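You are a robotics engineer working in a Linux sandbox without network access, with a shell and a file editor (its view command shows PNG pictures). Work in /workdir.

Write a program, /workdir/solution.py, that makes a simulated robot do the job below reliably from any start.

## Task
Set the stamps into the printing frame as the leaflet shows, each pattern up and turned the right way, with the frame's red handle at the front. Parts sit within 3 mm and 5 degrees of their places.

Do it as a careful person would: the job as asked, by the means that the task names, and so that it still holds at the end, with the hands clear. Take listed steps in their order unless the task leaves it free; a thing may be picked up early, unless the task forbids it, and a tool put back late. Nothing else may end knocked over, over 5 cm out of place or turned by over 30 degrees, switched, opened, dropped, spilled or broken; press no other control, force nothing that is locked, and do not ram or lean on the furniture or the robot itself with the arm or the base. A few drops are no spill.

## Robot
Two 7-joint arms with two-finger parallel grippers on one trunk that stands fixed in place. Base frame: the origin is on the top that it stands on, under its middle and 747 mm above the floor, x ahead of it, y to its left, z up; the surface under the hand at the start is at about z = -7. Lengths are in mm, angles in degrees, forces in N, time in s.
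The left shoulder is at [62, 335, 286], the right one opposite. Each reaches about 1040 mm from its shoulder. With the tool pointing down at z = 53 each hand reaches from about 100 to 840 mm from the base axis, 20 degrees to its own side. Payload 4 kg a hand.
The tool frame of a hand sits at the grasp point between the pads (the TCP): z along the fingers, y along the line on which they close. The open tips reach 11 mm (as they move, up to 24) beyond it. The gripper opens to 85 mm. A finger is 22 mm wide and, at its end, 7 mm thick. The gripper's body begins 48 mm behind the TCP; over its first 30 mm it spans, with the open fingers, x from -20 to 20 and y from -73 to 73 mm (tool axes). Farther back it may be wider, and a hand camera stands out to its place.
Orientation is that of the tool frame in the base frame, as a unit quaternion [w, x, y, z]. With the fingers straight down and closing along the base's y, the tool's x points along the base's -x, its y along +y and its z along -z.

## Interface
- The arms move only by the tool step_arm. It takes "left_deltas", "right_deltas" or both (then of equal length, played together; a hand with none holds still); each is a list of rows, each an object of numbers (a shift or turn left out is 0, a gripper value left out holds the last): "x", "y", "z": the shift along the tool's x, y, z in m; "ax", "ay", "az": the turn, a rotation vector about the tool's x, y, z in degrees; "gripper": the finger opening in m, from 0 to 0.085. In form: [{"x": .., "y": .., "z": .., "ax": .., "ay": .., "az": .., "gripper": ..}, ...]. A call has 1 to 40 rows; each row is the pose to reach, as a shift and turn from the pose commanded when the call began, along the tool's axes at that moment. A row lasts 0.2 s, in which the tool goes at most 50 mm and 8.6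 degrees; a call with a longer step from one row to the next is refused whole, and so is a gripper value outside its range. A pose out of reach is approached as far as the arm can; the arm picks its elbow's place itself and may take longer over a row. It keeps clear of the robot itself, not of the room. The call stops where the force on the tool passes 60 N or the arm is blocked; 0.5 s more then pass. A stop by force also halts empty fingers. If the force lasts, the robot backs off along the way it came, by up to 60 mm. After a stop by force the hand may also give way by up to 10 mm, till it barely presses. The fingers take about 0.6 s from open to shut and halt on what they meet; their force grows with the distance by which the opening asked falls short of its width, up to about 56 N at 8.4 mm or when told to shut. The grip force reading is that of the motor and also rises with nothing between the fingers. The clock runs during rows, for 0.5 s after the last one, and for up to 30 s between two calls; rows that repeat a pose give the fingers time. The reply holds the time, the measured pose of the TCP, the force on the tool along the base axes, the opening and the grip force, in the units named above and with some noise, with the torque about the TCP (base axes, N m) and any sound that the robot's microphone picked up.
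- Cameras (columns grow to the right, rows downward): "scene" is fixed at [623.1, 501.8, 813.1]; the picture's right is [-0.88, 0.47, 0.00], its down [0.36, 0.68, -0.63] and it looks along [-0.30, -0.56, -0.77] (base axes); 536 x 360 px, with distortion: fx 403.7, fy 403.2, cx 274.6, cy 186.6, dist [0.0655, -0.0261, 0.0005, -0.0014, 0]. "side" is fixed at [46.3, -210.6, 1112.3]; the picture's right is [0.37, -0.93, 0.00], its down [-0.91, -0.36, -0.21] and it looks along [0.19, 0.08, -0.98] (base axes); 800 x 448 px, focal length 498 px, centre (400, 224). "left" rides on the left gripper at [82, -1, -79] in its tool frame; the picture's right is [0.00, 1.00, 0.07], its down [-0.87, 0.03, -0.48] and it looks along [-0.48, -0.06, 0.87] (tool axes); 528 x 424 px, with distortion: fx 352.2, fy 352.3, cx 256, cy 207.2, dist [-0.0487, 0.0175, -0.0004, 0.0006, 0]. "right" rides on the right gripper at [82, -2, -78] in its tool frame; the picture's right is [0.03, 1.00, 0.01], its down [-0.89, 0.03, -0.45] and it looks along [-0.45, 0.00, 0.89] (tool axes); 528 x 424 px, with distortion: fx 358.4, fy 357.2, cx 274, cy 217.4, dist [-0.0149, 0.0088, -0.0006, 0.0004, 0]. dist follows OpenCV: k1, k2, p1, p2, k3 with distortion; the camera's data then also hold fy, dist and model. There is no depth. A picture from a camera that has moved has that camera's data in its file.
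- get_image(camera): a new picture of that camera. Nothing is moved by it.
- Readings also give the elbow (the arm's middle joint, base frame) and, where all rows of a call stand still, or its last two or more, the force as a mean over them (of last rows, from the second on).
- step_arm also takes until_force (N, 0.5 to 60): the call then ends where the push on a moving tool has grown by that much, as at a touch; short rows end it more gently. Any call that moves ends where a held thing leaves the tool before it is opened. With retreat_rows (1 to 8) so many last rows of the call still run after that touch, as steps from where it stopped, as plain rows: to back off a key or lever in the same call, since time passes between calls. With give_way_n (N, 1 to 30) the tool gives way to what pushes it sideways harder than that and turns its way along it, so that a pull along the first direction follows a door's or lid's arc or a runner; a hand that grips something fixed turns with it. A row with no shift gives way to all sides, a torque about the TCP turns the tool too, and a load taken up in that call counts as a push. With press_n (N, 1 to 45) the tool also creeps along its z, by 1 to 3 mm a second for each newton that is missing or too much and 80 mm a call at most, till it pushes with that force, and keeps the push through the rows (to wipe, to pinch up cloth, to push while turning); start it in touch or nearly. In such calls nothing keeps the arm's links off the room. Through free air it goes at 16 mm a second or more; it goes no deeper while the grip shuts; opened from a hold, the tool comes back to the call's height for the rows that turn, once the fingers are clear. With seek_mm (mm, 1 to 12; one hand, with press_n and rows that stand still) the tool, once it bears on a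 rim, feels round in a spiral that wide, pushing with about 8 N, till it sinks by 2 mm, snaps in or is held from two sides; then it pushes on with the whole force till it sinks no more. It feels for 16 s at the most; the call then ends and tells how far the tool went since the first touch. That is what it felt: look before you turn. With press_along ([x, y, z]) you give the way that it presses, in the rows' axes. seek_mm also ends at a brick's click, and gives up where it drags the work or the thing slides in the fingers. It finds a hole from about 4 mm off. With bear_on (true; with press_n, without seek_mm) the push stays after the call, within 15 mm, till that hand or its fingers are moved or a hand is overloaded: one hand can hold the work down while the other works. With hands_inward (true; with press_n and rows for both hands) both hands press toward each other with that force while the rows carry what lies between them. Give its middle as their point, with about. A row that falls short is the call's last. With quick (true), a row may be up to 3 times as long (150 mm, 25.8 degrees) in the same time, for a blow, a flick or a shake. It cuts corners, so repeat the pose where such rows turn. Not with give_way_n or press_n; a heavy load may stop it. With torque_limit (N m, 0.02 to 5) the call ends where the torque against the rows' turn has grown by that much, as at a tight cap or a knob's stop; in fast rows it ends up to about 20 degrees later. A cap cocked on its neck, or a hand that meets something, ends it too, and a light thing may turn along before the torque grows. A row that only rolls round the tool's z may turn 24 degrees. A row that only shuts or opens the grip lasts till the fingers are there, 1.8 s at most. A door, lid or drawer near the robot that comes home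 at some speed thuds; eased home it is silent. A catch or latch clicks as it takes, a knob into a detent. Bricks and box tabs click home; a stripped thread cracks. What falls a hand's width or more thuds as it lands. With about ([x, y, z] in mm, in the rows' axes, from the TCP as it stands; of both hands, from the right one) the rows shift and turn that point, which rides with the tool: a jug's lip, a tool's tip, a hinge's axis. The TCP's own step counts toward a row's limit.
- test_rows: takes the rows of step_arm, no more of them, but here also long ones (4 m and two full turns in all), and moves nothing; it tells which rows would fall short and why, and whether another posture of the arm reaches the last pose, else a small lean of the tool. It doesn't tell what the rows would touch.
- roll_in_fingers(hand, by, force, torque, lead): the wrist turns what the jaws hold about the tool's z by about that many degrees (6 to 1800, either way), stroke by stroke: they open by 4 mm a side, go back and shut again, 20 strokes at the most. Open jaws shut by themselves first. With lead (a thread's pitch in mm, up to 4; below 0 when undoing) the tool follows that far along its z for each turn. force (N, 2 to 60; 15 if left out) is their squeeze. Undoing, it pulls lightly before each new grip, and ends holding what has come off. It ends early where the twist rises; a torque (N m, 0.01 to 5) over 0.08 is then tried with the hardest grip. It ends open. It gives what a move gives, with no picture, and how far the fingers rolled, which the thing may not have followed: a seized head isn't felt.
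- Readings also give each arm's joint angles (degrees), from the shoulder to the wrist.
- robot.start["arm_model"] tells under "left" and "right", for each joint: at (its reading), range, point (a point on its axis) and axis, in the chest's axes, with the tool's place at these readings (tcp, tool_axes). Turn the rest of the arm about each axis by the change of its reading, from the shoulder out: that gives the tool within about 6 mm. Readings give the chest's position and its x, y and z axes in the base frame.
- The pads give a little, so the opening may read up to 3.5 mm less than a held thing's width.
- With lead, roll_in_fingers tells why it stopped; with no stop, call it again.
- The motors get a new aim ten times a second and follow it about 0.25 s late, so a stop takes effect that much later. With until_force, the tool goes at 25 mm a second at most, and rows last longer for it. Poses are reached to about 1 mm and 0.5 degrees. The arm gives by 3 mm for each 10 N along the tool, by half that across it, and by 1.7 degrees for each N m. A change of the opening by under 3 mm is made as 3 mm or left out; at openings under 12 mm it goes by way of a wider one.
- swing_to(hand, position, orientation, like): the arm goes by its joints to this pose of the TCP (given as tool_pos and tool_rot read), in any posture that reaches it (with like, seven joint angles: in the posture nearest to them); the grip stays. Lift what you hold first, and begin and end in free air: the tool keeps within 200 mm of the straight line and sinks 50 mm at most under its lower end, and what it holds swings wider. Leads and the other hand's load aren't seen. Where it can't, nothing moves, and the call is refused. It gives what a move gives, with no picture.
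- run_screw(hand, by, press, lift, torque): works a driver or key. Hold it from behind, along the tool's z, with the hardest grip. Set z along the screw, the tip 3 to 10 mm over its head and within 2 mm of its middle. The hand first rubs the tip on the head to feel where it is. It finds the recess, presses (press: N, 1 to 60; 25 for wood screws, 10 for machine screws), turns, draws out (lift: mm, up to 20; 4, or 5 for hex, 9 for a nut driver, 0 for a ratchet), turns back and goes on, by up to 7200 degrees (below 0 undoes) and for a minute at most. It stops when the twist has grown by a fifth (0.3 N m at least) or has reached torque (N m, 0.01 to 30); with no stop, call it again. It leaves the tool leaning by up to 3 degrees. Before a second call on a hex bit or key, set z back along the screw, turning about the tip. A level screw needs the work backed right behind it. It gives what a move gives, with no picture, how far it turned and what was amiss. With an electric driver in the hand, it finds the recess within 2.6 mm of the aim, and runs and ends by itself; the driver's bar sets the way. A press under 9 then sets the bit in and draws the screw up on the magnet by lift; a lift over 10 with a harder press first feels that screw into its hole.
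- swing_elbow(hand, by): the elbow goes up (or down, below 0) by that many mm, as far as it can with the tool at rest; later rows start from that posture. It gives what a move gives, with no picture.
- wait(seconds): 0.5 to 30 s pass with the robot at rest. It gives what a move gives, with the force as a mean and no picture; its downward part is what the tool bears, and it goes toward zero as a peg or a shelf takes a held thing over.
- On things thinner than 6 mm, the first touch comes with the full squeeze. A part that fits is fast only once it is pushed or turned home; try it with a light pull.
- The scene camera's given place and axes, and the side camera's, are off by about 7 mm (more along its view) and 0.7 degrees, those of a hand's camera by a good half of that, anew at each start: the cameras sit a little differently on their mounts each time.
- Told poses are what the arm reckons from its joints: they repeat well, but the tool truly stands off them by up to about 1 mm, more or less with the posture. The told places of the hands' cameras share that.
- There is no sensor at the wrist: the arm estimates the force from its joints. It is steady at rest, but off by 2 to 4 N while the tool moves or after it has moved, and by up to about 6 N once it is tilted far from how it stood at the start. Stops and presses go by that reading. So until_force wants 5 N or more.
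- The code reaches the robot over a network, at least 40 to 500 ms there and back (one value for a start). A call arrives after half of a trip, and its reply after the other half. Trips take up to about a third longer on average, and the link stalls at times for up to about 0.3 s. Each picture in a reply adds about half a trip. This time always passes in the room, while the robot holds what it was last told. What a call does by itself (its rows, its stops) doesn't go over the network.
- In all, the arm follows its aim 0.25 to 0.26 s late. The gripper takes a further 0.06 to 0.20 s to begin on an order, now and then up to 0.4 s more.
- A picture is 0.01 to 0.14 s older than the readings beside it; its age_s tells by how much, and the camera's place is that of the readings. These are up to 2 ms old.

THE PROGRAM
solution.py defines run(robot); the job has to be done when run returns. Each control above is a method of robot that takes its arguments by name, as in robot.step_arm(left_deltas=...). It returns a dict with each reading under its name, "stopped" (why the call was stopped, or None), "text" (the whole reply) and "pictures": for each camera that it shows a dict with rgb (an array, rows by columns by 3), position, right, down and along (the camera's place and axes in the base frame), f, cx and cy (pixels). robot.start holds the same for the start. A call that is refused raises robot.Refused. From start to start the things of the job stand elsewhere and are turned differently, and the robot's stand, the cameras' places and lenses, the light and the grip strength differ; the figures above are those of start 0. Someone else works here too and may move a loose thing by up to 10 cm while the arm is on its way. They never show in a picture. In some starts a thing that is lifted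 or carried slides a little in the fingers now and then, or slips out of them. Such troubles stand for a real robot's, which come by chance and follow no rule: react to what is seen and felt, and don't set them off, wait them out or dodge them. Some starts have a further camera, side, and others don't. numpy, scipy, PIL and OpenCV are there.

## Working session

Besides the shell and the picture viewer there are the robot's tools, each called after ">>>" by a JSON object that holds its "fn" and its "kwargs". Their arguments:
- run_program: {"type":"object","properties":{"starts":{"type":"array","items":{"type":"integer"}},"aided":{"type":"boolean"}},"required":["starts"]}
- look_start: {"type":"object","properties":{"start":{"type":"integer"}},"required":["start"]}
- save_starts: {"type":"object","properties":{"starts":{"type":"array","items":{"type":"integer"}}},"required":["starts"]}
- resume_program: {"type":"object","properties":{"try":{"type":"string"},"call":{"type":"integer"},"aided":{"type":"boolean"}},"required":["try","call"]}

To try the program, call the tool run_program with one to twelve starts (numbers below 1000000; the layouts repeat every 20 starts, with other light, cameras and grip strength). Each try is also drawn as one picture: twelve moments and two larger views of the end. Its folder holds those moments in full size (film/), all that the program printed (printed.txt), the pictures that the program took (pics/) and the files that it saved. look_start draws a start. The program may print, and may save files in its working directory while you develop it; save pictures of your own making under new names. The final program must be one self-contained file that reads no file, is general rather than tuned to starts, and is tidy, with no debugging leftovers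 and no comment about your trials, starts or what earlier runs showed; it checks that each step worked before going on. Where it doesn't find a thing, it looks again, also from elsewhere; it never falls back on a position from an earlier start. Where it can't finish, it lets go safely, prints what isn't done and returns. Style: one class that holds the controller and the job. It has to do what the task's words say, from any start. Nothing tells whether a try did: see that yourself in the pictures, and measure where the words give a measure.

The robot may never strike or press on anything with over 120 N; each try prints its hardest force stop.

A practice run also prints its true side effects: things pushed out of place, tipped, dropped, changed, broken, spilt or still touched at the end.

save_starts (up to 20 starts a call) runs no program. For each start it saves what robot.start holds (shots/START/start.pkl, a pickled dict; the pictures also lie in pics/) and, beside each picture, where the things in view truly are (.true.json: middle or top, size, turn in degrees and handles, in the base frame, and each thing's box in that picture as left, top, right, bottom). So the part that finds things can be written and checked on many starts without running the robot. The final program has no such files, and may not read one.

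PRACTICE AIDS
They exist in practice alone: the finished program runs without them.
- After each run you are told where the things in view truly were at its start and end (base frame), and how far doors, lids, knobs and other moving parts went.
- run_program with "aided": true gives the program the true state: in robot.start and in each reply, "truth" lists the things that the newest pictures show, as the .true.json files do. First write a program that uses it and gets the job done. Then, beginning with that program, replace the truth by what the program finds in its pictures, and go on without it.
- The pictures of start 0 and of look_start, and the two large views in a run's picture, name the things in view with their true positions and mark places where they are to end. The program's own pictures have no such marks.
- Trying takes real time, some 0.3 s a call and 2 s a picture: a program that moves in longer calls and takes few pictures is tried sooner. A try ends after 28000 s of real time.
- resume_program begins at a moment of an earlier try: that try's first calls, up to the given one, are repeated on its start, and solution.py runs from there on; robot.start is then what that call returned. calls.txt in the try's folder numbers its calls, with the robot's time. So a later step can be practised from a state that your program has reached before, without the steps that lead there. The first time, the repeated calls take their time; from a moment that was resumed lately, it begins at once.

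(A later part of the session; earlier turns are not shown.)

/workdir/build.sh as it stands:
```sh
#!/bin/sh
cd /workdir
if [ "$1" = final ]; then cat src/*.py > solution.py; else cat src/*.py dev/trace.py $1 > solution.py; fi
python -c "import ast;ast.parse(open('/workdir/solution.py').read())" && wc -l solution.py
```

```bash
cd /workdir && sed -n 116,246p src/b_vision.py; cat dev/trace.py; ./build.sh
```

```text
def search_edges(view, model, pose, scale, steps, blur):
    """The pose, of those that these steps (shift and turn, one a row) lead to, whose edges show best."""
    size = np.abs(model[:, :2]).max() * scale
    reach = np.abs(steps[:, :3]).max() * 1.5 + np.radians(np.abs(steps[:, 3:]).max()) * size
    seen = edge_profiles(view, model[::max(1, len(model) // 700)], pose, scale, reach)
    if seen is None:
        return pose
    width = 2 * blur * np.median(np.linalg.norm(seen.slope[:, :3], axis=1))
    strength = ndimage.gaussian_filter1d(seen.strength, width, axis=1)
    index = np.clip(np.round(2 * seen.slope @ steps.T).astype(int) + seen.half, 0, 2 * seen.half)
    return nudged(pose, steps[np.take_along_axis(strength, index, 1).sum(0).argmax()])


def lattice(spans, counts):
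    """Steps for search_edges: 2 * count + 1 values within each of the six spans."""
    axes = [np.linspace(-span, span, 2 * count + 1) for span, count in zip(spans, counts)]
    return np.stack(np.meshgrid(*axes), -1).reshape(-1, 6)


def fit_edges(view, model, pose, scale, freedom, reaches=(2.0, 1.0)):
    """Refines a pose; freedom is how far each of its three shifts and three turns may be off."""
    prior = np.diag(1 / np.maximum([*freedom, 0.2], 1e-4) ** 2)
    total = np.zeros(7)
    for reach in reaches:
        seen = edge_profiles(view, model, pose, scale, reach)
        if seen is None:
            return Record(pose=pose, quality=0.0, lead=0, shown=0.0, points=np.empty((0, 3)))
        before, at, after = seen.contrast[:, :-2], seen.contrast[:, 1:-1], seen.contrast[:, 2:]
        ridge = (at > before) & (at >= after)
        fraction = np.where(ridge, (after - before) / np.maximum(2 * (2 * at - before - after), 1e-6), 0)
        places = (np.arange(1, 2 * seen.half) - seen.half + fraction) / 2
        merit = ridge * seen.strength[:, 1:-1] * np.sqrt(at / (at.max(1, keepdims=True) + 1e-6))
        slope = np.hstack([seen.slope, seen.model[:, 7:8]])  # the last unknown: how far white bleeds into black
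        step = np.zeros(7)
        for spread in np.geomspace(seen.half / 4, 0.45, 8):
            variance = spread ** 2 + seen.doubt ** 2
            miss = places - (slope @ step)[:, None]
            pull = merit * np.exp(-miss ** 2 / (2 * variance[:, None]))
            aim = (pull * places).sum(1) / (pull.sum(1) + 1e-9)
            weighted = slope.T * (pull.sum(1) / (pull.sum(1) + 0.15) / (4 * variance))
            step = np.linalg.solve(weighted @ slope + prior, weighted @ aim - prior @ total)
        pose = nudged(pose, step)
        total[:6] += step[:6]
    near = np.abs(places - (slope @ step)[:, None]) < 0.9 + seen.doubt[:, None]
    found = (merit * near).max(1) > 0.25
    return Record(pose=pose, quality=found.mean(), lead=found.sum() - (~found).sum(), shown=seen.shown,
                  points=seen.model[found, :3])


def best_in_line(view, model, fit, scale, freedom, pitch):
    """What repeats along its length fits nearly as well one pitch farther along; only its ends tell."""
    rivals = [fit_edges(view, model, fit.pose @ make_pose((step * scale, 0, 0)), scale, freedom)
              for step in (-pitch, pitch)]
    return max([fit] + rivals, key=lambda rival: rival.lead + 12 * (rival is fit))


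# ---------------------------------------------------------------- finding things

def likeness(view, kind, pose, scale):
    """How well (up to 1) the view shows this piece's white pattern on black at this pose."""
    x, y = half_size(kind) - 2.5
    face = grid(np.linspace(-x, x, int(1.5 * x)), np.linspace(-y, y, int(1.5 * y)), RELIEF_TOP - 0.5)
    points = transform(pose, face * scale)
    seen = in_sight(view, points)
    if seen.mean() < 0.3 or (view.camera[:3, 3] - points[0, 0]) @ pose[:3, 2] < 0:
        return 0.0
    grey, white = sample(view.grey, project(view, points))[seen], pattern(kind, face)[seen]
    if np.average(grey, weights=white ** 2 + 1e-9) < 1.3 * np.average(grey, weights=(1 - white) ** 2):
        return 0.0
    return correlation(np.sqrt(grey), white)


def fit_piece(view, kind, pose, scale, freedom=(4, 4, 0.5, 0, 0, 6), sunk=False):
    """Refines a piece's pose; the lower edges of one that is sunk in a pocket don't show."""
    model = EDGES[kind][EDGES[kind][:, 2] > POCKET_DEPTH * sunk]
    piece = fit_edges(view, model, pose, scale, freedom, (3.0, 1.0))
    if kind == "strip":
        piece = best_in_line(view, model, piece, scale, freedom, DASH_PITCH)
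    piece.kind, piece.fallen, piece.likeness = kind, False, likeness(view, kind, piece.pose, scale)
    piece.good, piece.score = piece.likeness > 0.72 and piece.quality > 0.62, piece.likeness + piece.quality
    return piece


def stamp_guesses(points, grey, seen, cell):
    """Kind, place and heading wherever the plan view resembles a stamp's pattern."""
    span = np.arange(-11, 12) * cell
    patch = grid(span, span)
    disc = (np.linalg.norm(patch, axis=2) < 16.3).astype(np.float32)
    mean, square = (cv2.filter2D(image, -1, disc / disc.sum()) for image in (grey, grey * grey))
    spread = np.sqrt((np.maximum(square - mean ** 2, 0) + (0.03 * mean) ** 2 + 1e-3) * disc.sum())
    options = [(kind, yaw) for kind in STAMPS for yaw in range(0, SYMMETRY[kind], 10)]
    best, choice = np.zeros_like(grey), np.zeros(grey.shape, int)
    for number, (kind, yaw) in enumerate(options):
        template = pattern(kind, patch @ turn(z=yaw))
        template = (template - np.average(template, weights=disc)) * disc
        score = cv2.filter2D(grey, -1, template / np.linalg.norm(template))
        choice[score > best] = number
        best = np.maximum(best, score)
    best *= (cv2.filter2D(seen.astype(np.float32), -1, disc / disc.sum()) > 0.9) / spread
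    return [(options[choice[at]][0], points[at], options[choice[at]][1]) for at in peaks(best, 0.6, 11)[:60]]


def strip_guesses(view, points, grey, seen, cell, scale):
    """Kind, place and heading wherever white dashes line up so that only one place of a strip explains them."""
    ground = cv2.morphologyEx(grey, cv2.MORPH_OPEN, cv2.getStructuringElement(cv2.MORPH_ELLIPSE, (9, 9)))
    top = cv2.dilate(grey, np.ones((5, 5), np.uint8))
    labels, _ = ndimage.label(seen & (grey > 1.2 * ground) & (grey > (ground + top) / 2))
    dashes = []
    for number, box in enumerate(ndimage.find_objects(labels), 1):
        blob = points[box][labels[box] == number]
        if 45 < len(blob) * cell ** 2 < 160:
            spread, axes = np.linalg.eigh(np.cov(blob.T / scale))
            if 3.6 < np.sqrt(spread[2]) < 5.8 and spread[1] < 6.5:
                dashes.append((blob.mean(0), axes[:, 2]))
    if not dashes:
        return []
    middles, axes = map(np.array, zip(*dashes))
    between = (middles[:, None] - middles) / scale
    length = np.linalg.norm(between, axis=2)
    linked = (np.abs(length - DASH_PITCH) < 3.5) & (np.abs((between * axes).sum(2)) > 0.95 * length)
    count, chains = connected_components(linked & linked.T)
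    guesses = []
    for chain in (middles[chains == number] for number in range(count)):
        if not 3 <= len(chain) <= DASHES:
            continue
        axis = np.linalg.svd(chain - chain.mean(0))[2][0]
        pitch, missing = axis * DASH_PITCH * scale, DASHES - len(chain)
        beyond = chain.mean(0) + np.outer([-1, 1], pitch) * (len(chain) / 2 + 0.85)
        ends = in_sight(view, beyond)


# ================= development tracing (not part of the final program)
import time as _time, pickle as _pickle, traceback as _tb
np.set_printoptions(precision=2, suppress=True, linewidth=200)
def log(*a):
    with open('log.txt', 'a') as f: f.write(' '.join(str(x) for x in a) + '\n')
def _p(pose): return '(%.1f %.1f %.1f | %.1f t%.0f)' % (*pose[:3, 3], heading(pose[:, 0]), np.degrees(np.arccos(min(1, abs(pose[2, 2])))))
def _d(m): return '[%s]' % ' '.join('%.1f' % v for v in np.r_[m[:3, 3], turn_of(m)])
class _Count:
    def __init__(s, r): s._r, s.n = r, 0
    def __getattr__(s, k):
        v = getattr(s._r, k)
        if k in ('start', 'Refused'): return v
        def call(**a):
            s.n += 1; return v(**a)
        return call
class Traced(Typesetter):
    n = 0
    def play(self, hand, poses, gap=None, **o):
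        r = super().play(hand, poses, gap, **o); R = self.readings; t = self.tool(hand)
        e = t @ inverse(poses[-1]); e[:3, 3] = t[:3, 3] - poses[-1][:3, 3]
        log('   play #%d t=%.0f' % (self.robot.n, R['t']), hand[0], len(poses), _p(poses[-1]), 'e', _d(e), 'F', R[hand + '_contact_force'], 'gap', R[hand + '_finger_gap'], 'j7', R[hand + '_joint angles'][6], o or '', R['stopped'] or '', [l for l in R['text'].split('\n') if 'sound' in l.lower() or 'heard' in l.lower()] or '')
        return r
    def rehearse(self, hand, poses, gap=None):
        r = super().rehearse(hand, poses, gap)
        if 'fall short' in r: log('   UNREACH', hand, len(poses), _p(poses[-1]), r[:170])
        return r
    def follow_route(self, hand, goal, gap=None, onward=()):
        t = _time.time(); r = super().follow_route(hand, goal, gap, onward)
        if not r: log('  NOROUTE', hand, _p(goal), '%.1fs' % (_time.time() - t))
        return r
    def raise_elbow(self, hand):
        R = self.readings; a = self.tool(hand); super().raise_elbow(hand); Q = self.readings
        if R is not Q: log('   elbow t=%.0f' % Q['t'], np.round(R[hand + '_elbow']), np.round(Q[hand + '_elbow']), 'j7', Q[hand + '_joint angles'][6], Q['stopped'] or '')
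    def state(self):
        return {k: v for k, v in vars(self).items() if k not in ('robot', 'readings')} | {'calls': self.robot.n, 'readings': {k: v for k, v in self.readings.items() if k != 'pictures'}}
    def look(self, camera):
        reply = self.robot.get_image(camera=camera); pic = reply['pictures'][camera]; self.n += 1
        with open('v%03d.pkl' % self.n, 'wb') as f:
            _pickle.dump(dict(camera=camera, pic={**pic, 'rgb': cv2.imencode('.png', pic['rgb'])[1]}, state=self.state(), truth=reply.get('truth')), f)
        log('  look', self.n, camera, '#%d' % self.robot.n)
        return self.view_of(camera, pic)
    def measure(self):
        r = super().measure(); log('MEASURE' if r else 'MEASUREBAD', self.hands, '%.2f %.4f' % (self.table, self.scale), _p(self.frame), [_d(m) for m in self.mounts.values()]); return r
    def feel_frame(self, hand):
        r = super().feel_frame(hand); log('felt', r); return r
    def study_leaflet(self):
        super().study_leaflet(); log('leaflet', _p(self.leaflet), 'in frame', _p(inverse(self.frame) @ self.leaflet), ' '.join('%s%d' % (k[:2], y) for k, y in self.design))
    def search(self, *a, **k):
        log('search' if k.get('thorough') is False else 'SEARCH', dict(self.missing())); r = super().search(*a, **k); log('searched', dict(self.missing()), len(self.loose)); return r
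    def plan(self, pockets):
        t = _time.time(); p = super().plan(pockets)
        log(' plan', *((p.piece.kind, _p(p.piece.pose), p.hand, 'pocket', p.pocket, 'cost %.0f' % p.cost, 'spare %.0f' % (p.opening - p.width), _p(p.grip)) if p else [None]), '%.1fs' % (_time.time() - t)); return p
    def fit_frame(self, view, *a, **k):
        f = super().fit_frame(view, *a, **k)
        log(*(('  frame q %.2f n %d' % (f.quality, len(f.points)), _d(inverse(self.frame) @ f.pose)) if f else ['  NOFRAME'])); return f
    def check_grip(self, view):
        g = self.held.grip; r = super().check_grip(view)
        f = fit_piece(view, self.held.kind, view.tool @ inverse(self.held.grip), self.scale, (.01,) * 6); m = g @ inverse(self.held.grip)
        log(('  grip' if np.linalg.norm(m[:3, 3]) < 3 and np.linalg.norm(turn_of(m)) < 3 else '  SLID') if r else '  GRIPBAD', 'q %.2f l %.2f' % (f.quality, f.likeness), _d(m)); return r
    def still_held(self, hand):
        h = self.holds(hand) and self.held; r = super().still_held(hand)
        if h and not r: log('DROPPED', h.kind, _p(self.tool(hand)))
        return r
    def pick(self, plan):
        r = super().pick(plan); log('pick' if r else 'PICKFAIL', plan.piece.kind); return r
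    def way_in(self, *a):
        log('WAYIN'); return super().way_in(*a)
    def insert(self, hand, pocket):
        r = super().insert(hand, pocket); log('insert' if r else 'INSERTFAIL', pocket, 'held', bool(self.held)); return r
    def set_aside(self, hand, *a):
        log('ASIDE'); return super().set_aside(hand, *a)
    def note_strays(self, view):
        k = list(self.loose); t = _time.time(); super().note_strays(view)
        for p in self.loose:
            if all(p is not q for q in k): log('STRAY', p.kind, _p(p.pose), 'up %.2f q %.2f l %.2f' % (p.pose[2, 2], p.quality, p.likeness), '%.1fs' % (_time.time() - t))
    def note_fallen(self, view):
        k = list(self.loose); t = _time.time(); super().note_fallen(view)
        for p in self.loose:
            if all(p is not q for q in k): log('FALLEN', p.kind, _p(p.pose), 'up %.2f q %.2f l %.2f' % (p.pose[2, 2], p.quality, p.likeness), '%.1fs' % (_time.time() - t))
    def look_again(self, hand, piece):
        r = super().look_again(hand, piece)
        if all(apart(p.pose, piece.pose) > 20 for p in r): log('NOTTHERE', piece.kind, piece.fallen)
        return r
    def hand_over(self, giver):
        super().hand_over(giver); log('HANDOVER' if self.holds(OTHER_HAND[giver]) else 'HANDOVERBAD')
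    def note_seats(self, view, pockets):
        super().note_seats(view, pockets)
        for pocket in pockets:
            seat = self.seat_in(self.frame, pocket); f = fit_piece(view, self.design[pocket][0], seat, self.scale, (3, 3, 1.5, 0, 0, 3), sunk=True)
            log(('seat' if len(pockets) == 1 else 'final') if pocket in self.seated else 'SEATBAD' if len(pockets) == 1 else 'empty', pocket, 'q %.2f l %.2f' % (f.quality, f.likeness), _d(inverse(seat) @ f.pose))
_calibrate = calibrate
def calibrate(*a):
    r = _calibrate(*a); log('  calib error %.2f' % r.error); return r
def run(robot):
    t = _time.time(); job = Traced(_Count(robot))
    try: job.run()
    except Exception: print(_tb.format_exc()); log(_tb.format_exc())
    words = Counter(l.split()[0] for l in open('log.txt') if l.split() and l.split()[0].isupper())
    print('seated', len(job.seated), 'real %.0f' % (_time.time() - t), 'pics', job.n, ' '.join('%s:%d' % w for w in words.items()))
1844 solution.py
```

```bash
cd /workdir && ./build.sh && ls runs | tail -5
```

```text
1844 solution.py
020_start12
020_start17
020_start3
020_start7
021_start1
```

>>> {"fn": "run_program", "kwargs": {"starts": [27,28,32,23,34,25,26,29,30,31]}}

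```text
start 27: the program ran to its end; ended at 592 s after 379 calls; force stops 0; side effects: none; picture: runs/022_start27/film.png
truly, at the start (base frame, mm): printing frame middle [304.0, -7.0, 5.0], turned -88.0 degrees; chevron stamp middle [257.0, 153.0, 6.0], turned -160.0 degrees; chevron stamp middle [133.0, -222.0, 6.0], turned -175.0 degrees; diamond stamp middle [81.0, -167.0, 6.0], turned 81.0 degrees; chevron stamp middle [254.0, 224.0, 6.0], turned -176.0 degrees; chevron stamp middle [329.0, -348.0, 6.0], turned -80.0 degrees; cross stamp middle [318.0, -287.0, 6.0], turned -62.0 degrees; bar stamp middle [130.0, 27.0, 6.0], turned 167.0 degrees; dot stamp middle [318.0, 244.0, 6.0], turned 2.0 degrees; bar stamp middle [58.0, 161.0, 6.0], turned 36.0 degrees; cross stamp middle [288.0, -199.0, 6.0], turned 11.0 degrees; bar stamp middle [358.0, -217.0, 6.0], turned -74.0 degrees; chevron stamp middle [331.0, 159.0, 6.0], turned -95.0 degrees; diamond stamp middle [82.0, 235.0, 6.0], turned -71.0 degrees; chevron stamp middle [519.0, -257.0, 6.0], turned 14.0 degrees; bar stamp middle [140.0, 292.0, 6.0], turned -173.0 degrees
truly, at the end (base frame, mm): printing frame middle [304.0, -7.0, 5.0], turned -88.0 degrees; chevron stamp middle [367.0, 37.0, 23.0], turned -88.0 degrees; chevron stamp middle [255.0, -50.0, 23.0], turned 2.0 degrees; diamond stamp middle [368.0, -5.0, 23.0], turned -178.0 degrees; chevron stamp middle [369.0, -47.0, 23.0], turned 92.0 degrees; chevron stamp middle [370.0, -89.0, 23.0], turned 92.0 degrees; cross stamp middle [312.0, -90.0, 23.0], turned -178.0 degrees; bar stamp middle [309.0, 35.0, 23.0], turned -88.0 degrees; dot stamp middle [310.0, -6.0, 23.0], turned -178.0 degrees; bar stamp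 middle [251.0, 75.0, 23.0], turned 2.0 degrees; cross stamp middle [308.0, 77.0, 23.0], turned 2.0 degrees; bar stamp middle [311.0, -48.0, 23.0], turned -88.0 degrees; chevron stamp middle [365.0, 79.0, 23.0], turned -88.0 degrees; diamond stamp middle [253.0, -9.0, 23.0], turned 92.0 degrees; chevron stamp middle [252.0, 34.0, 23.0], turned 2.0 degrees; bar stamp middle [256.0, -92.0, 23.0], turned 2.0 degrees
All stamps and both strips are set in the frame.
seated 17 real 566 pics 70 MEASURE:1 NOTTHERE:1 WAYIN:17 UNREACH:2 INSERTFAIL:1 ASIDE:1 NOFRAME:2

start 28: the program ran to its end; ended at 606 s after 400 calls; force stops 0; side effects: none; picture: runs/022_start28/film.png
truly, at the start (base frame, mm): printing frame middle [316.0, -141.0, 12.0], turned -89.0 degrees; chevron stamp middle [133.0, -203.0, 12.0], turned 155.0 degrees; chevron stamp middle [178.0, 11.0, 12.0], turned 156.0 degrees; diamond stamp middle [155.0, -371.0, 12.0], turned 162.0 degrees; chevron stamp middle [212.0, 115.0, 12.0], turned 174.0 degrees; chevron stamp middle [261.0, 159.0, 12.0], turned -93.0 degrees; cross stamp middle [117.0, 155.0, 12.0], turned -125.0 degrees; bar stamp middle [351.0, -327.0, 12.0], turned -170.0 degrees; dot stamp middle [360.0, 58.0, 12.0], turned -6.0 degrees; bar stamp middle [297.0, -373.0, 12.0], turned -12.0 degrees; cross stamp middle [237.0, 34.0, 12.0], turned 9.0 degrees; bar stamp middle [356.0, 154.0, 12.0], turned 144.0 degrees; chevron stamp middle [137.0, 92.0, 12.0], turned -95.0 degrees; diamond stamp middle [223.0, -309.0, 12.0], turned -88.0 degrees; chevron stamp middle [376.0, -387.0, 12.0], turned 0.0 degrees; bar stamp middle [222.0, -381.0, 12.0], turned 172.0 degrees
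truly, at the end (base frame, mm): printing frame middle [287.0, -150.0, 12.0], turned -89.0 degrees; chevron stamp middle [346.0, -70.0, 28.0], turned -89.0 degrees; chevron stamp middle [348.0, -189.0, 28.0], turned 91.0 degrees; diamond stamp middle [238.0, -151.0, 28.0], turned -179.0 degrees; chevron stamp middle [349.0, -228.0, 28.0], turned 91.0 degrees; chevron stamp middle [347.0, -110.0, 28.0], turned -89.0 degrees; cross stamp middle [292.0, -70.0, 28.0], turned -179.0 degrees; bar stamp middle [237.0, -71.0, 28.0], turned -179.0 degrees; dot stamp middle [293.0, -150.0, 28.0], turned 1.0 degrees; bar stamp middle [292.0, -111.0, 28.0], turned -89.0 degrees; cross stamp middle [295.0, -229.0, 28.0], turned -89.0 degrees; bar stamp middle [293.0, -190.0, 28.0], turned 91.0 degrees; chevron stamp middle [238.0, -111.0, 28.0], turned 1.0 degrees; diamond stamp middle [348.0, -149.0, 28.0], turned -179.0 degrees; chevron stamp middle [240.0, -190.0, 28.0], turned 1.0 degrees; bar stamp middle [240.0, -230.0, 28.0], turned -179.0 degrees
All stamps and both strips are set in the frame.
seated 17 real 575 pics 70 MEASURE:1 NOFRAME:5 WAYIN:17 SLID:1 UNREACH:4 NOROUTE:1 ASIDE:1 GRIPBAD:1

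start 32: the program ran to its end; ended at 679 s after 357 calls; force stops 0; side effects: none; picture: runs/022_start32/film.png
truly, at the start (base frame, mm): printing frame middle [342.0, -7.0, 7.0], turned -95.0 degrees; chevron stamp middle [282.0, 175.0, 8.0], turned 177.0 degrees; chevron stamp middle [152.0, 95.0, 8.0], turned -80.0 degrees; diamond stamp middle [281.0, -212.0, 8.0], turned 81.0 degrees; chevron stamp middle [300.0, 255.0, 8.0], turned -174.0 degrees; chevron stamp middle [394.0, 270.0, 8.0], turned -79.0 degrees; cross stamp middle [125.0, -38.0, 8.0], turned 21.0 degrees; bar stamp middle [153.0, -116.0, 8.0], turned -129.0 degrees; dot stamp middle [352.0, 341.0, 8.0], turned 1.0 degrees; bar stamp middle [387.0, -312.0, 8.0], turned 1.0 degrees; cross stamp middle [167.0, 187.0, 8.0], turned 162.0 degrees; bar stamp middle [229.0, 283.0, 8.0], turned -75.0 degrees; chevron stamp middle [196.0, -365.0, 8.0], turned -146.0 degrees; diamond stamp middle [400.0, -198.0, 8.0], turned 78.0 degrees; chevron stamp middle [196.0, -188.0, 8.0], turned -25.0 degrees; bar stamp middle [384.0, 186.0, 8.0], turned 147.0 degrees
truly, at the end (base frame, mm): printing frame middle [342.0, -7.0, 7.0], turned -95.0 degrees; chevron stamp middle [400.0, -98.0, 25.0], turned 85.0 degrees; chevron stamp middle [415.0, 73.0, 25.0], turned -95.0 degrees; diamond stamp middle [289.0, -2.0, 25.0], turned 175.0 degrees; chevron stamp middle [404.0, -55.0, 25.0], turned 85.0 degrees; chevron stamp middle [411.0, 31.0, 25.0], turned -95.0 degrees; cross stamp middle [355.0, 78.0, 25.0], turned -95.0 degrees; bar stamp middle [282.0, -88.0, 25.0], turned -4.0 degrees; dot stamp middle [349.0, -7.0, 25.0], turned -5.0 degrees; bar stamp middle [345.0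, -50.0, 25.0], turned 85.0 degrees; cross stamp middle [342.0, -94.0, 25.0], turned 175.0 degrees; bar stamp middle [297.0, 83.0, 25.0], turned 175.0 degrees; chevron stamp middle [286.0, -45.0, 25.0], turned -5.0 degrees; diamond stamp middle [408.0, -13.0, 25.0], turned 175.0 degrees; chevron stamp middle [292.0, 41.0, 25.0], turned -5.0 degrees; bar stamp middle [352.0, 35.0, 25.0], turned 85.0 degrees
All stamps and both strips are set in the frame.
seated 17 real 617 pics 68 MEASURE:1 WAYIN:19 UNREACH:1 NOFRAME:2

start 23: the program ran to its end; ended at 646 s after 432 calls; force stops 0; side effects: none; picture: runs/022_start23/film.png
truly, at the start (base frame, mm): printing frame middle [254.0, -72.0, 6.0], turned -84.0 degrees; chevron stamp middle [337.0, -354.0, 7.0], turned -168.0 degrees; chevron stamp middle [170.0, 84.0, 7.0], turned -145.0 degrees; diamond stamp middle [150.0, -277.0, 7.0], turned 116.0 degrees; chevron stamp middle [152.0, 265.0, 7.0], turned 145.0 degrees; chevron stamp middle [343.0, -253.0, 7.0], turned -58.0 degrees; cross stamp middle [190.0, 162.0, 7.0], turned -107.0 degrees; bar stamp middle [436.0, -179.0, 7.0], turned -156.0 degrees; dot stamp middle [428.0, 19.0, 7.0], turned -18.0 degrees; bar stamp middle [269.0, 75.0, 7.0], turned -85.0 degrees; cross stamp middle [155.0, -402.0, 7.0], turned 46.0 degrees; bar stamp middle [95.0, 109.0, 7.0], turned -93.0 degrees; chevron stamp middle [278.0, -337.0, 7.0], turned -134.0 degrees; diamond stamp middle [318.0, 111.0, 7.0], turned 132.0 degrees; chevron stamp middle [262.0, -280.0, 7.0], turned 50.0 degrees; bar stamp middle [245.0, 233.0, 7.0], turned -159.0 degrees
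truly, at the end (base frame, mm): printing frame middle [238.0, -70.0, 6.0], turned -84.0 degrees; chevron stamp middle [291.0, -28.0, 22.0], turned -84.0 degrees; chevron stamp middle [287.0, 9.0, 22.0], turned -84.0 degrees; diamond stamp middle [194.0, -74.0, 22.0], turned 6.0 degrees; chevron stamp middle [197.0, -111.0, 22.0], turned 6.0 degrees; chevron stamp middle [298.0, -101.0, 22.0], turned 96.0 degrees; cross stamp middle [251.0, -143.0, 22.0], turned 96.0 degrees; bar stamp middle [248.0, -106.0, 22.0], turned -84.0 degrees; dot stamp middle [244.0, -69.0, 22.0], turned -174.0 degrees; bar stamp middle [240.0, -33.0, 22.0], turned -84.0 degrees; cross stamp middle [237.0, 4.0, 22.0], turned 96.0 degrees; bar stamp middle [186.0, -1.0, 22.0], turned 6.0 degrees; chevron stamp middle [190.0, -38.0, 22.0], turned 6.0 degrees; diamond stamp middle [294.0, -64.0, 22.0], turned -174.0 degrees; chevron stamp middle [302.0, -138.0, 22.0], turned 96.0 degrees; bar stamp middle [201.0, -148.0, 22.0], turned -174.0 degrees
All stamps and both strips are set in the frame.
seated 17 real 630 pics 73 MEASURE:1 UNREACH:10 WAYIN:19 NOROUTE:6 SLID:1 PICKFAIL:1 ASIDE:1 DROPPED:1 SEARCH:1 NOFRAME:1

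start 34: the program ran to its end; ended at 572 s after 382 calls; force stops 0; side effects: none; picture: runs/022_start34/film.png
truly, at the start (base frame, mm): printing frame middle [282.0, -19.0, 10.0], turned -106.0 degrees; chevron stamp middle [285.0, 146.0, 11.0], turned 171.0 degrees; chevron stamp middle [52.0, -218.0, 11.0], turned -178.0 degrees; diamond stamp middle [159.0, -330.0, 11.0], turned 74.0 degrees; chevron stamp middle [324.0, 209.0, 11.0], turned 148.0 degrees; chevron stamp middle [221.0, 303.0, 11.0], turned -150.0 degrees; cross stamp middle [319.0, 281.0, 11.0], turned 59.0 degrees; bar stamp middle [235.0, -226.0, 11.0], turned 97.0 degrees; dot stamp middle [395.0, 207.0, 11.0], turned 55.0 degrees; bar stamp middle [298.0, -329.0, 11.0], turned -13.0 degrees; cross stamp middle [145.0, 171.0, 11.0], turned -2.0 degrees; bar stamp middle [368.0, 121.0, 11.0], turned -103.0 degrees; chevron stamp middle [155.0, -206.0, 11.0], turned -98.0 degrees; diamond stamp middle [226.0, 166.0, 11.0], turned -141.0 degrees; chevron stamp middle [237.0, -314.0, 11.0], turned 123.0 degrees; bar stamp middle [310.0, -227.0, 11.0], turned 163.0 degrees
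truly, at the end (base frame, mm): printing frame middle [281.0, -20.0, 10.0], turned -107.0 degrees; chevron stamp middle [356.0, 2.0, 28.0], turned -107.0 degrees; chevron stamp middle [220.0, -45.0, 28.0], turned -17.0 degrees; diamond stamp middle [232.0, -4.0, 28.0], turned 73.0 degrees; chevron stamp middle [331.0, -79.0, 28.0], turned 73.0 degrees; chevron stamp middle [245.0, 36.0, 28.0], turned -17.0 degrees; cross stamp middle [263.0, -102.0, 28.0], turned -17.0 degrees; bar stamp middle [207.0, -86.0, 28.0], turned 163.0 degrees; dot stamp middle [288.0, -21.0, 28.0], turned 73.0 degrees; bar stamp middle [257.0, 76.0, 28.0], turned 163.0 degrees; cross stamp middle [312.0, 59.0, 28.0], turned 73.0 degrees; bar stamp middle [300.0, 19.0, 28.0], turned -107.0 degrees; chevron stamp middle [368.0, 43.0, 28.0], turned -107.0 degrees; diamond stamp middle [343.0, -38.0, 28.0], turned -107.0 degrees; chevron stamp middle [319.0, -119.0, 28.0], turned 73.0 degrees; bar stamp middle [275.0, -62.0, 28.0], turned 73.0 degrees
All stamps and both strips are set in the frame.
seated 17 real 539 pics 69 MEASURE:1 WAYIN:17 UNREACH:6 NOROUTE:3 NOFRAME:2

start 25: the program ran to its end; ended at 598 s after 373 calls; force stops 0; side effects: none; picture: runs/022_start25/film.png
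truly, at the start (base frame, mm): printing frame middle [316.0, -24.0, 4.0], turned -67.0 degrees; chevron stamp middle [418.0, -250.0, 5.0], turned -180.0 degrees; chevron stamp middle [156.0, -275.0, 5.0], turned 132.0 degrees; diamond stamp middle [177.0, 187.0, 5.0], turned 92.0 degrees; chevron stamp middle [357.0, 157.0, 5.0], turned -166.0 degrees; chevron stamp middle [192.0, 293.0, 5.0], turned -54.0 degrees; cross stamp middle [237.0, -237.0, 5.0], turned -177.0 degrees; bar stamp middle [106.0, 82.0, 5.0], turned 95.0 degrees; dot stamp middle [411.0, -153.0, 5.0], turned 32.0 degrees; bar stamp middle [281.0, 132.0, 5.0], turned 23.0 degrees; cross stamp middle [319.0, -388.0, 5.0], turned 31.0 degrees; bar stamp middle [21.0, 156.0, 5.0], turned -73.0 degrees; chevron stamp middle [307.0, 241.0, 5.0], turned -88.0 degrees; diamond stamp middle [341.0, -287.0, 5.0], turned 90.0 degrees; chevron stamp middle [110.0, 201.0, 5.0], turned 30.0 degrees; bar stamp middle [354.0, -196.0, 5.0], turned -158.0 degrees
truly, at the end (base frame, mm): printing frame middle [315.0, -24.0, 4.0], turned -67.0 degrees; chevron stamp middle [340.0, 74.0, 21.0], turned -67.0 degrees; chevron stamp middle [285.0, -82.0, 21.0], turned 23.0 degrees; diamond stamp middle [269.0, -43.0, 21.0], turned 23.0 degrees; chevron stamp middle [254.0, -6.0, 21.0], turned 23.0 degrees; chevron stamp middle [404.0, -74.0, 21.0], turned 113.0 degrees; cross stamp middle [289.0, 52.0, 21.0], turned -157.0 degrees; bar stamp middle [237.0, 30.0, 21.0], turned -157.0 degrees; dot stamp middle [321.0, -21.0, 21.0], turned 113.0 degrees; bar stamp middle [337.0, -59.0, 21.0], turned 113.0 degrees; cross stamp middle [353.0, -96.0, 21.0], turned 113.0 degrees; bar stamp middle [301.0, -118.0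, 21.0], turned -157.0 degrees; chevron stamp middle [356.0, 36.0, 21.0], turned -67.0 degrees; diamond stamp middle [372.0, 0.0, 21.0], turned 23.0 degrees; chevron stamp middle [388.0, -38.0, 21.0], turned 113.0 degrees; bar stamp middle [305.0, 16.0, 21.0], turned 113.0 degrees
All stamps and both strips are set in the frame.
seated 17 real 539 pics 67 MEASURE:1 WAYIN:17 NOFRAME:1

start 26: the program ran to its end; ended at 569 s after 382 calls; force stops 0; side effects: none; picture: runs/022_start26/film.png
truly, at the start (base frame, mm): printing frame middle [326.0, 20.0, 5.0], turned -84.0 degrees; chevron stamp middle [115.0, -171.0, 6.0], turned -48.0 degrees; chevron stamp middle [237.0, 178.0, 6.0], turned -177.0 degrees; diamond stamp middle [91.0, -57.0, 6.0], turned 85.0 degrees; chevron stamp middle [269.0, 270.0, 6.0], turned -174.0 degrees; chevron stamp middle [294.0, 379.0, 6.0], turned 122.0 degrees; cross stamp middle [349.0, -135.0, 6.0], turned -85.0 degrees; bar stamp middle [296.0, 213.0, 6.0], turned 169.0 degrees; dot stamp middle [237.0, -339.0, 6.0], turned -4.0 degrees; bar stamp middle [428.0, -260.0, 6.0], turned 7.0 degrees; cross stamp middle [395.0, 186.0, 6.0], turned 6.0 degrees; bar stamp middle [139.0, 248.0, 6.0], turned -73.0 degrees; chevron stamp middle [361.0, 278.0, 6.0], turned -65.0 degrees; diamond stamp middle [170.0, -239.0, 6.0], turned 82.0 degrees; chevron stamp middle [176.0, 179.0, 6.0], turned 6.0 degrees; bar stamp middle [423.0, -163.0, 6.0], turned -164.0 degrees
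truly, at the end (base frame, mm): printing frame middle [324.0, 20.0, 5.0], turned -84.0 degrees; chevron stamp middle [385.0, 68.0, 23.0], turned -85.0 degrees; chevron stamp middle [393.0, -15.0, 23.0], turned 96.0 degrees; diamond stamp middle [272.0, 15.0, 23.0], turned 6.0 degrees; chevron stamp middle [269.0, 58.0, 23.0], turned 6.0 degrees; chevron stamp middle [277.0, -27.0, 23.0], turned 6.0 degrees; cross stamp middle [339.0, -63.0, 23.0], turned -84.0 degrees; bar stamp middle [265.0, 99.0, 23.0], turned -175.0 degrees; dot stamp middle [331.0, 21.0, 23.0], turned 6.0 degrees; bar stamp middle [327.0, 63.0, 23.0], turned -84.0 degrees; cross stamp middle [323.0, 105.0, 23.0], turned -174.0 degrees; bar stamp middle [281.0, -68.0, 23.0], turned -174.0 degrees; chevron stamp middle [381.0, 111.0, 23.0], turned -84.0 degrees; diamond stamp middle [389.0, 26.0, 23.0], turned -175.0 degrees; chevron stamp middle [397.0, -58.0, 23.0], turned 95.0 degrees; bar stamp middle [335.0, -21.0, 23.0], turned -84.0 degrees
All stamps and both strips are set in the frame.
seated 17 real 543 pics 73 MEASURE:1 WAYIN:17 PICKFAIL:2 NOTTHERE:1 UNREACH:2 NOROUTE:2 SEARCH:1 NOFRAME:2

start 29: the program ran to its end; ended at 580 s after 365 calls; force stops 0; side effects: none; picture: runs/022_start29/film.png
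truly, at the start (base frame, mm): printing frame middle [332.0, 11.0, 6.0], turned -74.0 degrees; chevron stamp middle [176.0, 145.0, 7.0], turned -156.0 degrees; chevron stamp middle [306.0, 261.0, 7.0], turned -149.0 degrees; diamond stamp middle [268.0, 170.0, 7.0], turned -162.0 degrees; chevron stamp middle [67.0, 211.0, 7.0], turned -84.0 degrees; chevron stamp middle [189.0, 307.0, 7.0], turned -37.0 degrees; cross stamp middle [245.0, 239.0, 7.0], turned -112.0 degrees; bar stamp middle [54.0, 121.0, 7.0], turned 168.0 degrees; dot stamp middle [237.0, -275.0, 7.0], turned -4.0 degrees; bar stamp middle [419.0, -228.0, 7.0], turned -6.0 degrees; cross stamp middle [137.0, -126.0, 7.0], turned 10.0 degrees; bar stamp middle [329.0, 176.0, 7.0], turned -59.0 degrees; chevron stamp middle [233.0, -200.0, 7.0], turned -55.0 degrees; diamond stamp middle [173.0, -247.0, 7.0], turned -19.0 degrees; chevron stamp middle [321.0, -199.0, 7.0], turned 176.0 degrees; bar stamp middle [398.0, -140.0, 7.0], turned -148.0 degrees
truly, at the end (base frame, mm): printing frame middle [332.0, 11.0, 6.0], turned -74.0 degrees; chevron stamp middle [371.0, 111.0, 24.0], turned -74.0 degrees; chevron stamp middle [419.0, -54.0, 24.0], turned 106.0 degrees; diamond stamp middle [394.0, 29.0, 24.0], turned -74.0 degrees; chevron stamp middle [293.0, -45.0, 24.0], turned 16.0 degrees; chevron stamp middle [383.0, 69.0, 24.0], turned -74.0 degrees; cross stamp middle [362.0, -70.0, 24.0], turned -74.0 degrees; bar stamp middle [305.0, -86.0, 24.0], turned -164.0 degrees; dot stamp middle [338.0, 13.0, 24.0], turned 16.0 degrees; bar stamp middle [350.0, -28.0, 24.0], turned -74.0 degrees; cross stamp middle [314.0, 95.0, 24.0], turned -74.0 degrees; bar stamp middle [326.0, 54.0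, 24.0], turned -74.0 degrees; chevron stamp middle [270.0, 37.0, 24.0], turned 16.0 degrees; diamond stamp middle [282.0, -4.0, 24.0], turned 106.0 degrees; chevron stamp middle [406.0, -13.0, 24.0], turned 106.0 degrees; bar stamp middle [258.0, 79.0, 24.0], turned -164.0 degrees
All stamps and both strips are set in the frame.
seated 17 real 548 pics 66 MEASURE:1 WAYIN:17 UNREACH:4 NOROUTE:4 NOFRAME:2

start 30: the program ran to its end; ended at 603 s after 368 calls; force stops 0; side effects: none; picture: runs/022_start30/film.png
truly, at the start (base frame, mm): printing frame middle [341.0, 9.0, 6.0], turned -89.0 degrees; chevron stamp middle [361.0, 158.0, 7.0], turned -83.0 degrees; chevron stamp middle [273.0, 250.0, 7.0], turned -159.0 degrees; diamond stamp middle [367.0, 243.0, 7.0], turned 97.0 degrees; chevron stamp middle [220.0, -181.0, 7.0], turned -164.0 degrees; chevron stamp middle [369.0, 323.0, 7.0], turned -161.0 degrees; cross stamp middle [227.0, -357.0, 7.0], turned -110.0 degrees; bar stamp middle [139.0, 257.0, 7.0], turned 142.0 degrees; dot stamp middle [300.0, -169.0, 7.0], turned -11.0 degrees; bar stamp middle [125.0, 65.0, 7.0], turned -26.0 degrees; cross stamp middle [149.0, -253.0, 7.0], turned 65.0 degrees; bar stamp middle [151.0, 125.0, 7.0], turned -79.0 degrees; chevron stamp middle [386.0, -261.0, 7.0], turned 100.0 degrees; diamond stamp middle [113.0, -158.0, 7.0], turned 80.0 degrees; chevron stamp middle [201.0, -281.0, 7.0], turned 33.0 degrees; bar stamp middle [254.0, 184.0, 7.0], turned 54.0 degrees
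truly, at the end (base frame, mm): printing frame middle [341.0, 10.0, 6.0], turned -89.0 degrees; chevron stamp middle [401.0, 51.0, 23.0], turned -89.0 degrees; chevron stamp middle [400.0, 90.0, 23.0], turned -89.0 degrees; diamond stamp middle [402.0, 11.0, 23.0], turned -179.0 degrees; chevron stamp middle [294.0, -30.0, 23.0], turned 1.0 degrees; chevron stamp middle [403.0, -68.0, 23.0], turned 91.0 degrees; cross stamp middle [349.0, -70.0, 23.0], turned 1.0 degrees; bar stamp middle [293.0, -71.0, 23.0], turned -179.0 degrees; dot stamp middle [348.0, 10.0, 23.0], turned -89.0 degrees; bar stamp middle [346.0, 50.0, 23.0], turned -89.0 degrees; cross stamp middle [346.0, 89.0, 23.0], turned -179.0 degrees; bar stamp middle [292.0, 89.0, 23.0], turned 1.0 degrees; chevron stamp middle [402.0, -28.0, 23.0], turned 91.0 degrees; diamond stamp middle [292.0, 10.0, 23.0], turned 91.0 degrees; chevron stamp middle [292.0, 49.0, 23.0], turned 1.0 degrees; bar stamp middle [348.0, -30.0, 23.0], turned -89.0 degrees
All stamps and both strips are set in the frame.
seated 17 real 567 pics 67 MEASURE:1 WAYIN:17 UNREACH:5 NOROUTE:3 PICKFAIL:1 NOFRAME:2

start 31: the program ran to its end; ended at 614 s after 370 calls; force stops 0; side effects: none; picture: runs/022_start31/film.png
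truly, at the start (base frame, mm): printing frame middle [360.0, 62.0, 11.0], turned -77.0 degrees; chevron stamp middle [398.0, -187.0, 12.0], turned -159.0 degrees; chevron stamp middle [332.0, 375.0, 12.0], turned 172.0 degrees; diamond stamp middle [164.0, 347.0, 12.0], turned 80.0 degrees; chevron stamp middle [184.0, 258.0, 12.0], turned -95.0 degrees; chevron stamp middle [341.0, 292.0, 12.0], turned -47.0 degrees; cross stamp middle [132.0, 220.0, 12.0], turned 103.0 degrees; bar stamp middle [160.0, -166.0, 12.0], turned -159.0 degrees; dot stamp middle [329.0, -266.0, 12.0], turned -13.0 degrees; bar stamp middle [283.0, 205.0, 12.0], turned -1.0 degrees; cross stamp middle [156.0, 79.0, 12.0], turned -1.0 degrees; bar stamp middle [341.0, 215.0, 12.0], turned -118.0 degrees; chevron stamp middle [182.0, -91.0, 12.0], turned -92.0 degrees; diamond stamp middle [246.0, -204.0, 12.0], turned -85.0 degrees; chevron stamp middle [262.0, -131.0, 12.0], turned 16.0 degrees; bar stamp middle [389.0, -128.0, 12.0], turned -61.0 degrees
truly, at the end (base frame, mm): printing frame middle [360.0, 61.0, 11.0], turned -77.0 degrees; chevron stamp middle [321.0, 10.0, 28.0], turned 13.0 degrees; chevron stamp middle [429.0, 36.0, 28.0], turned 103.0 degrees; diamond stamp middle [312.0, 50.0, 28.0], turned 13.0 degrees; chevron stamp middle [303.0, 90.0, 28.0], turned 13.0 degrees; chevron stamp middle [438.0, -4.0, 28.0], turned 103.0 degrees; cross stamp middle [348.0, 142.0, 28.0], turned -167.0 degrees; bar stamp middle [375.0, 23.0, 28.0], turned -77.0 degrees; dot stamp middle [366.0, 62.0, 28.0], turned 13.0 degrees; bar stamp middle [294.0, 129.0, 28.0], turned 13.0 degrees; cross stamp middle [384.0, -16.0, 28.0], turned 13.0 degrees; bar stamp middle [330.0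, -28.0, 28.0], turned -167.0 degrees; chevron stamp middle [410.0, 114.0, 28.0], turned -77.0 degrees; diamond stamp middle [420.0, 75.0, 28.0], turned -167.0 degrees; chevron stamp middle [402.0, 154.0, 28.0], turned -77.0 degrees; bar stamp middle [357.0, 101.0, 28.0], turned -78.0 degrees
All stamps and both strips are set in the frame.
seated 17 real 555 pics 71 MEASURE:1 WAYIN:18 NOFRAME:2
```

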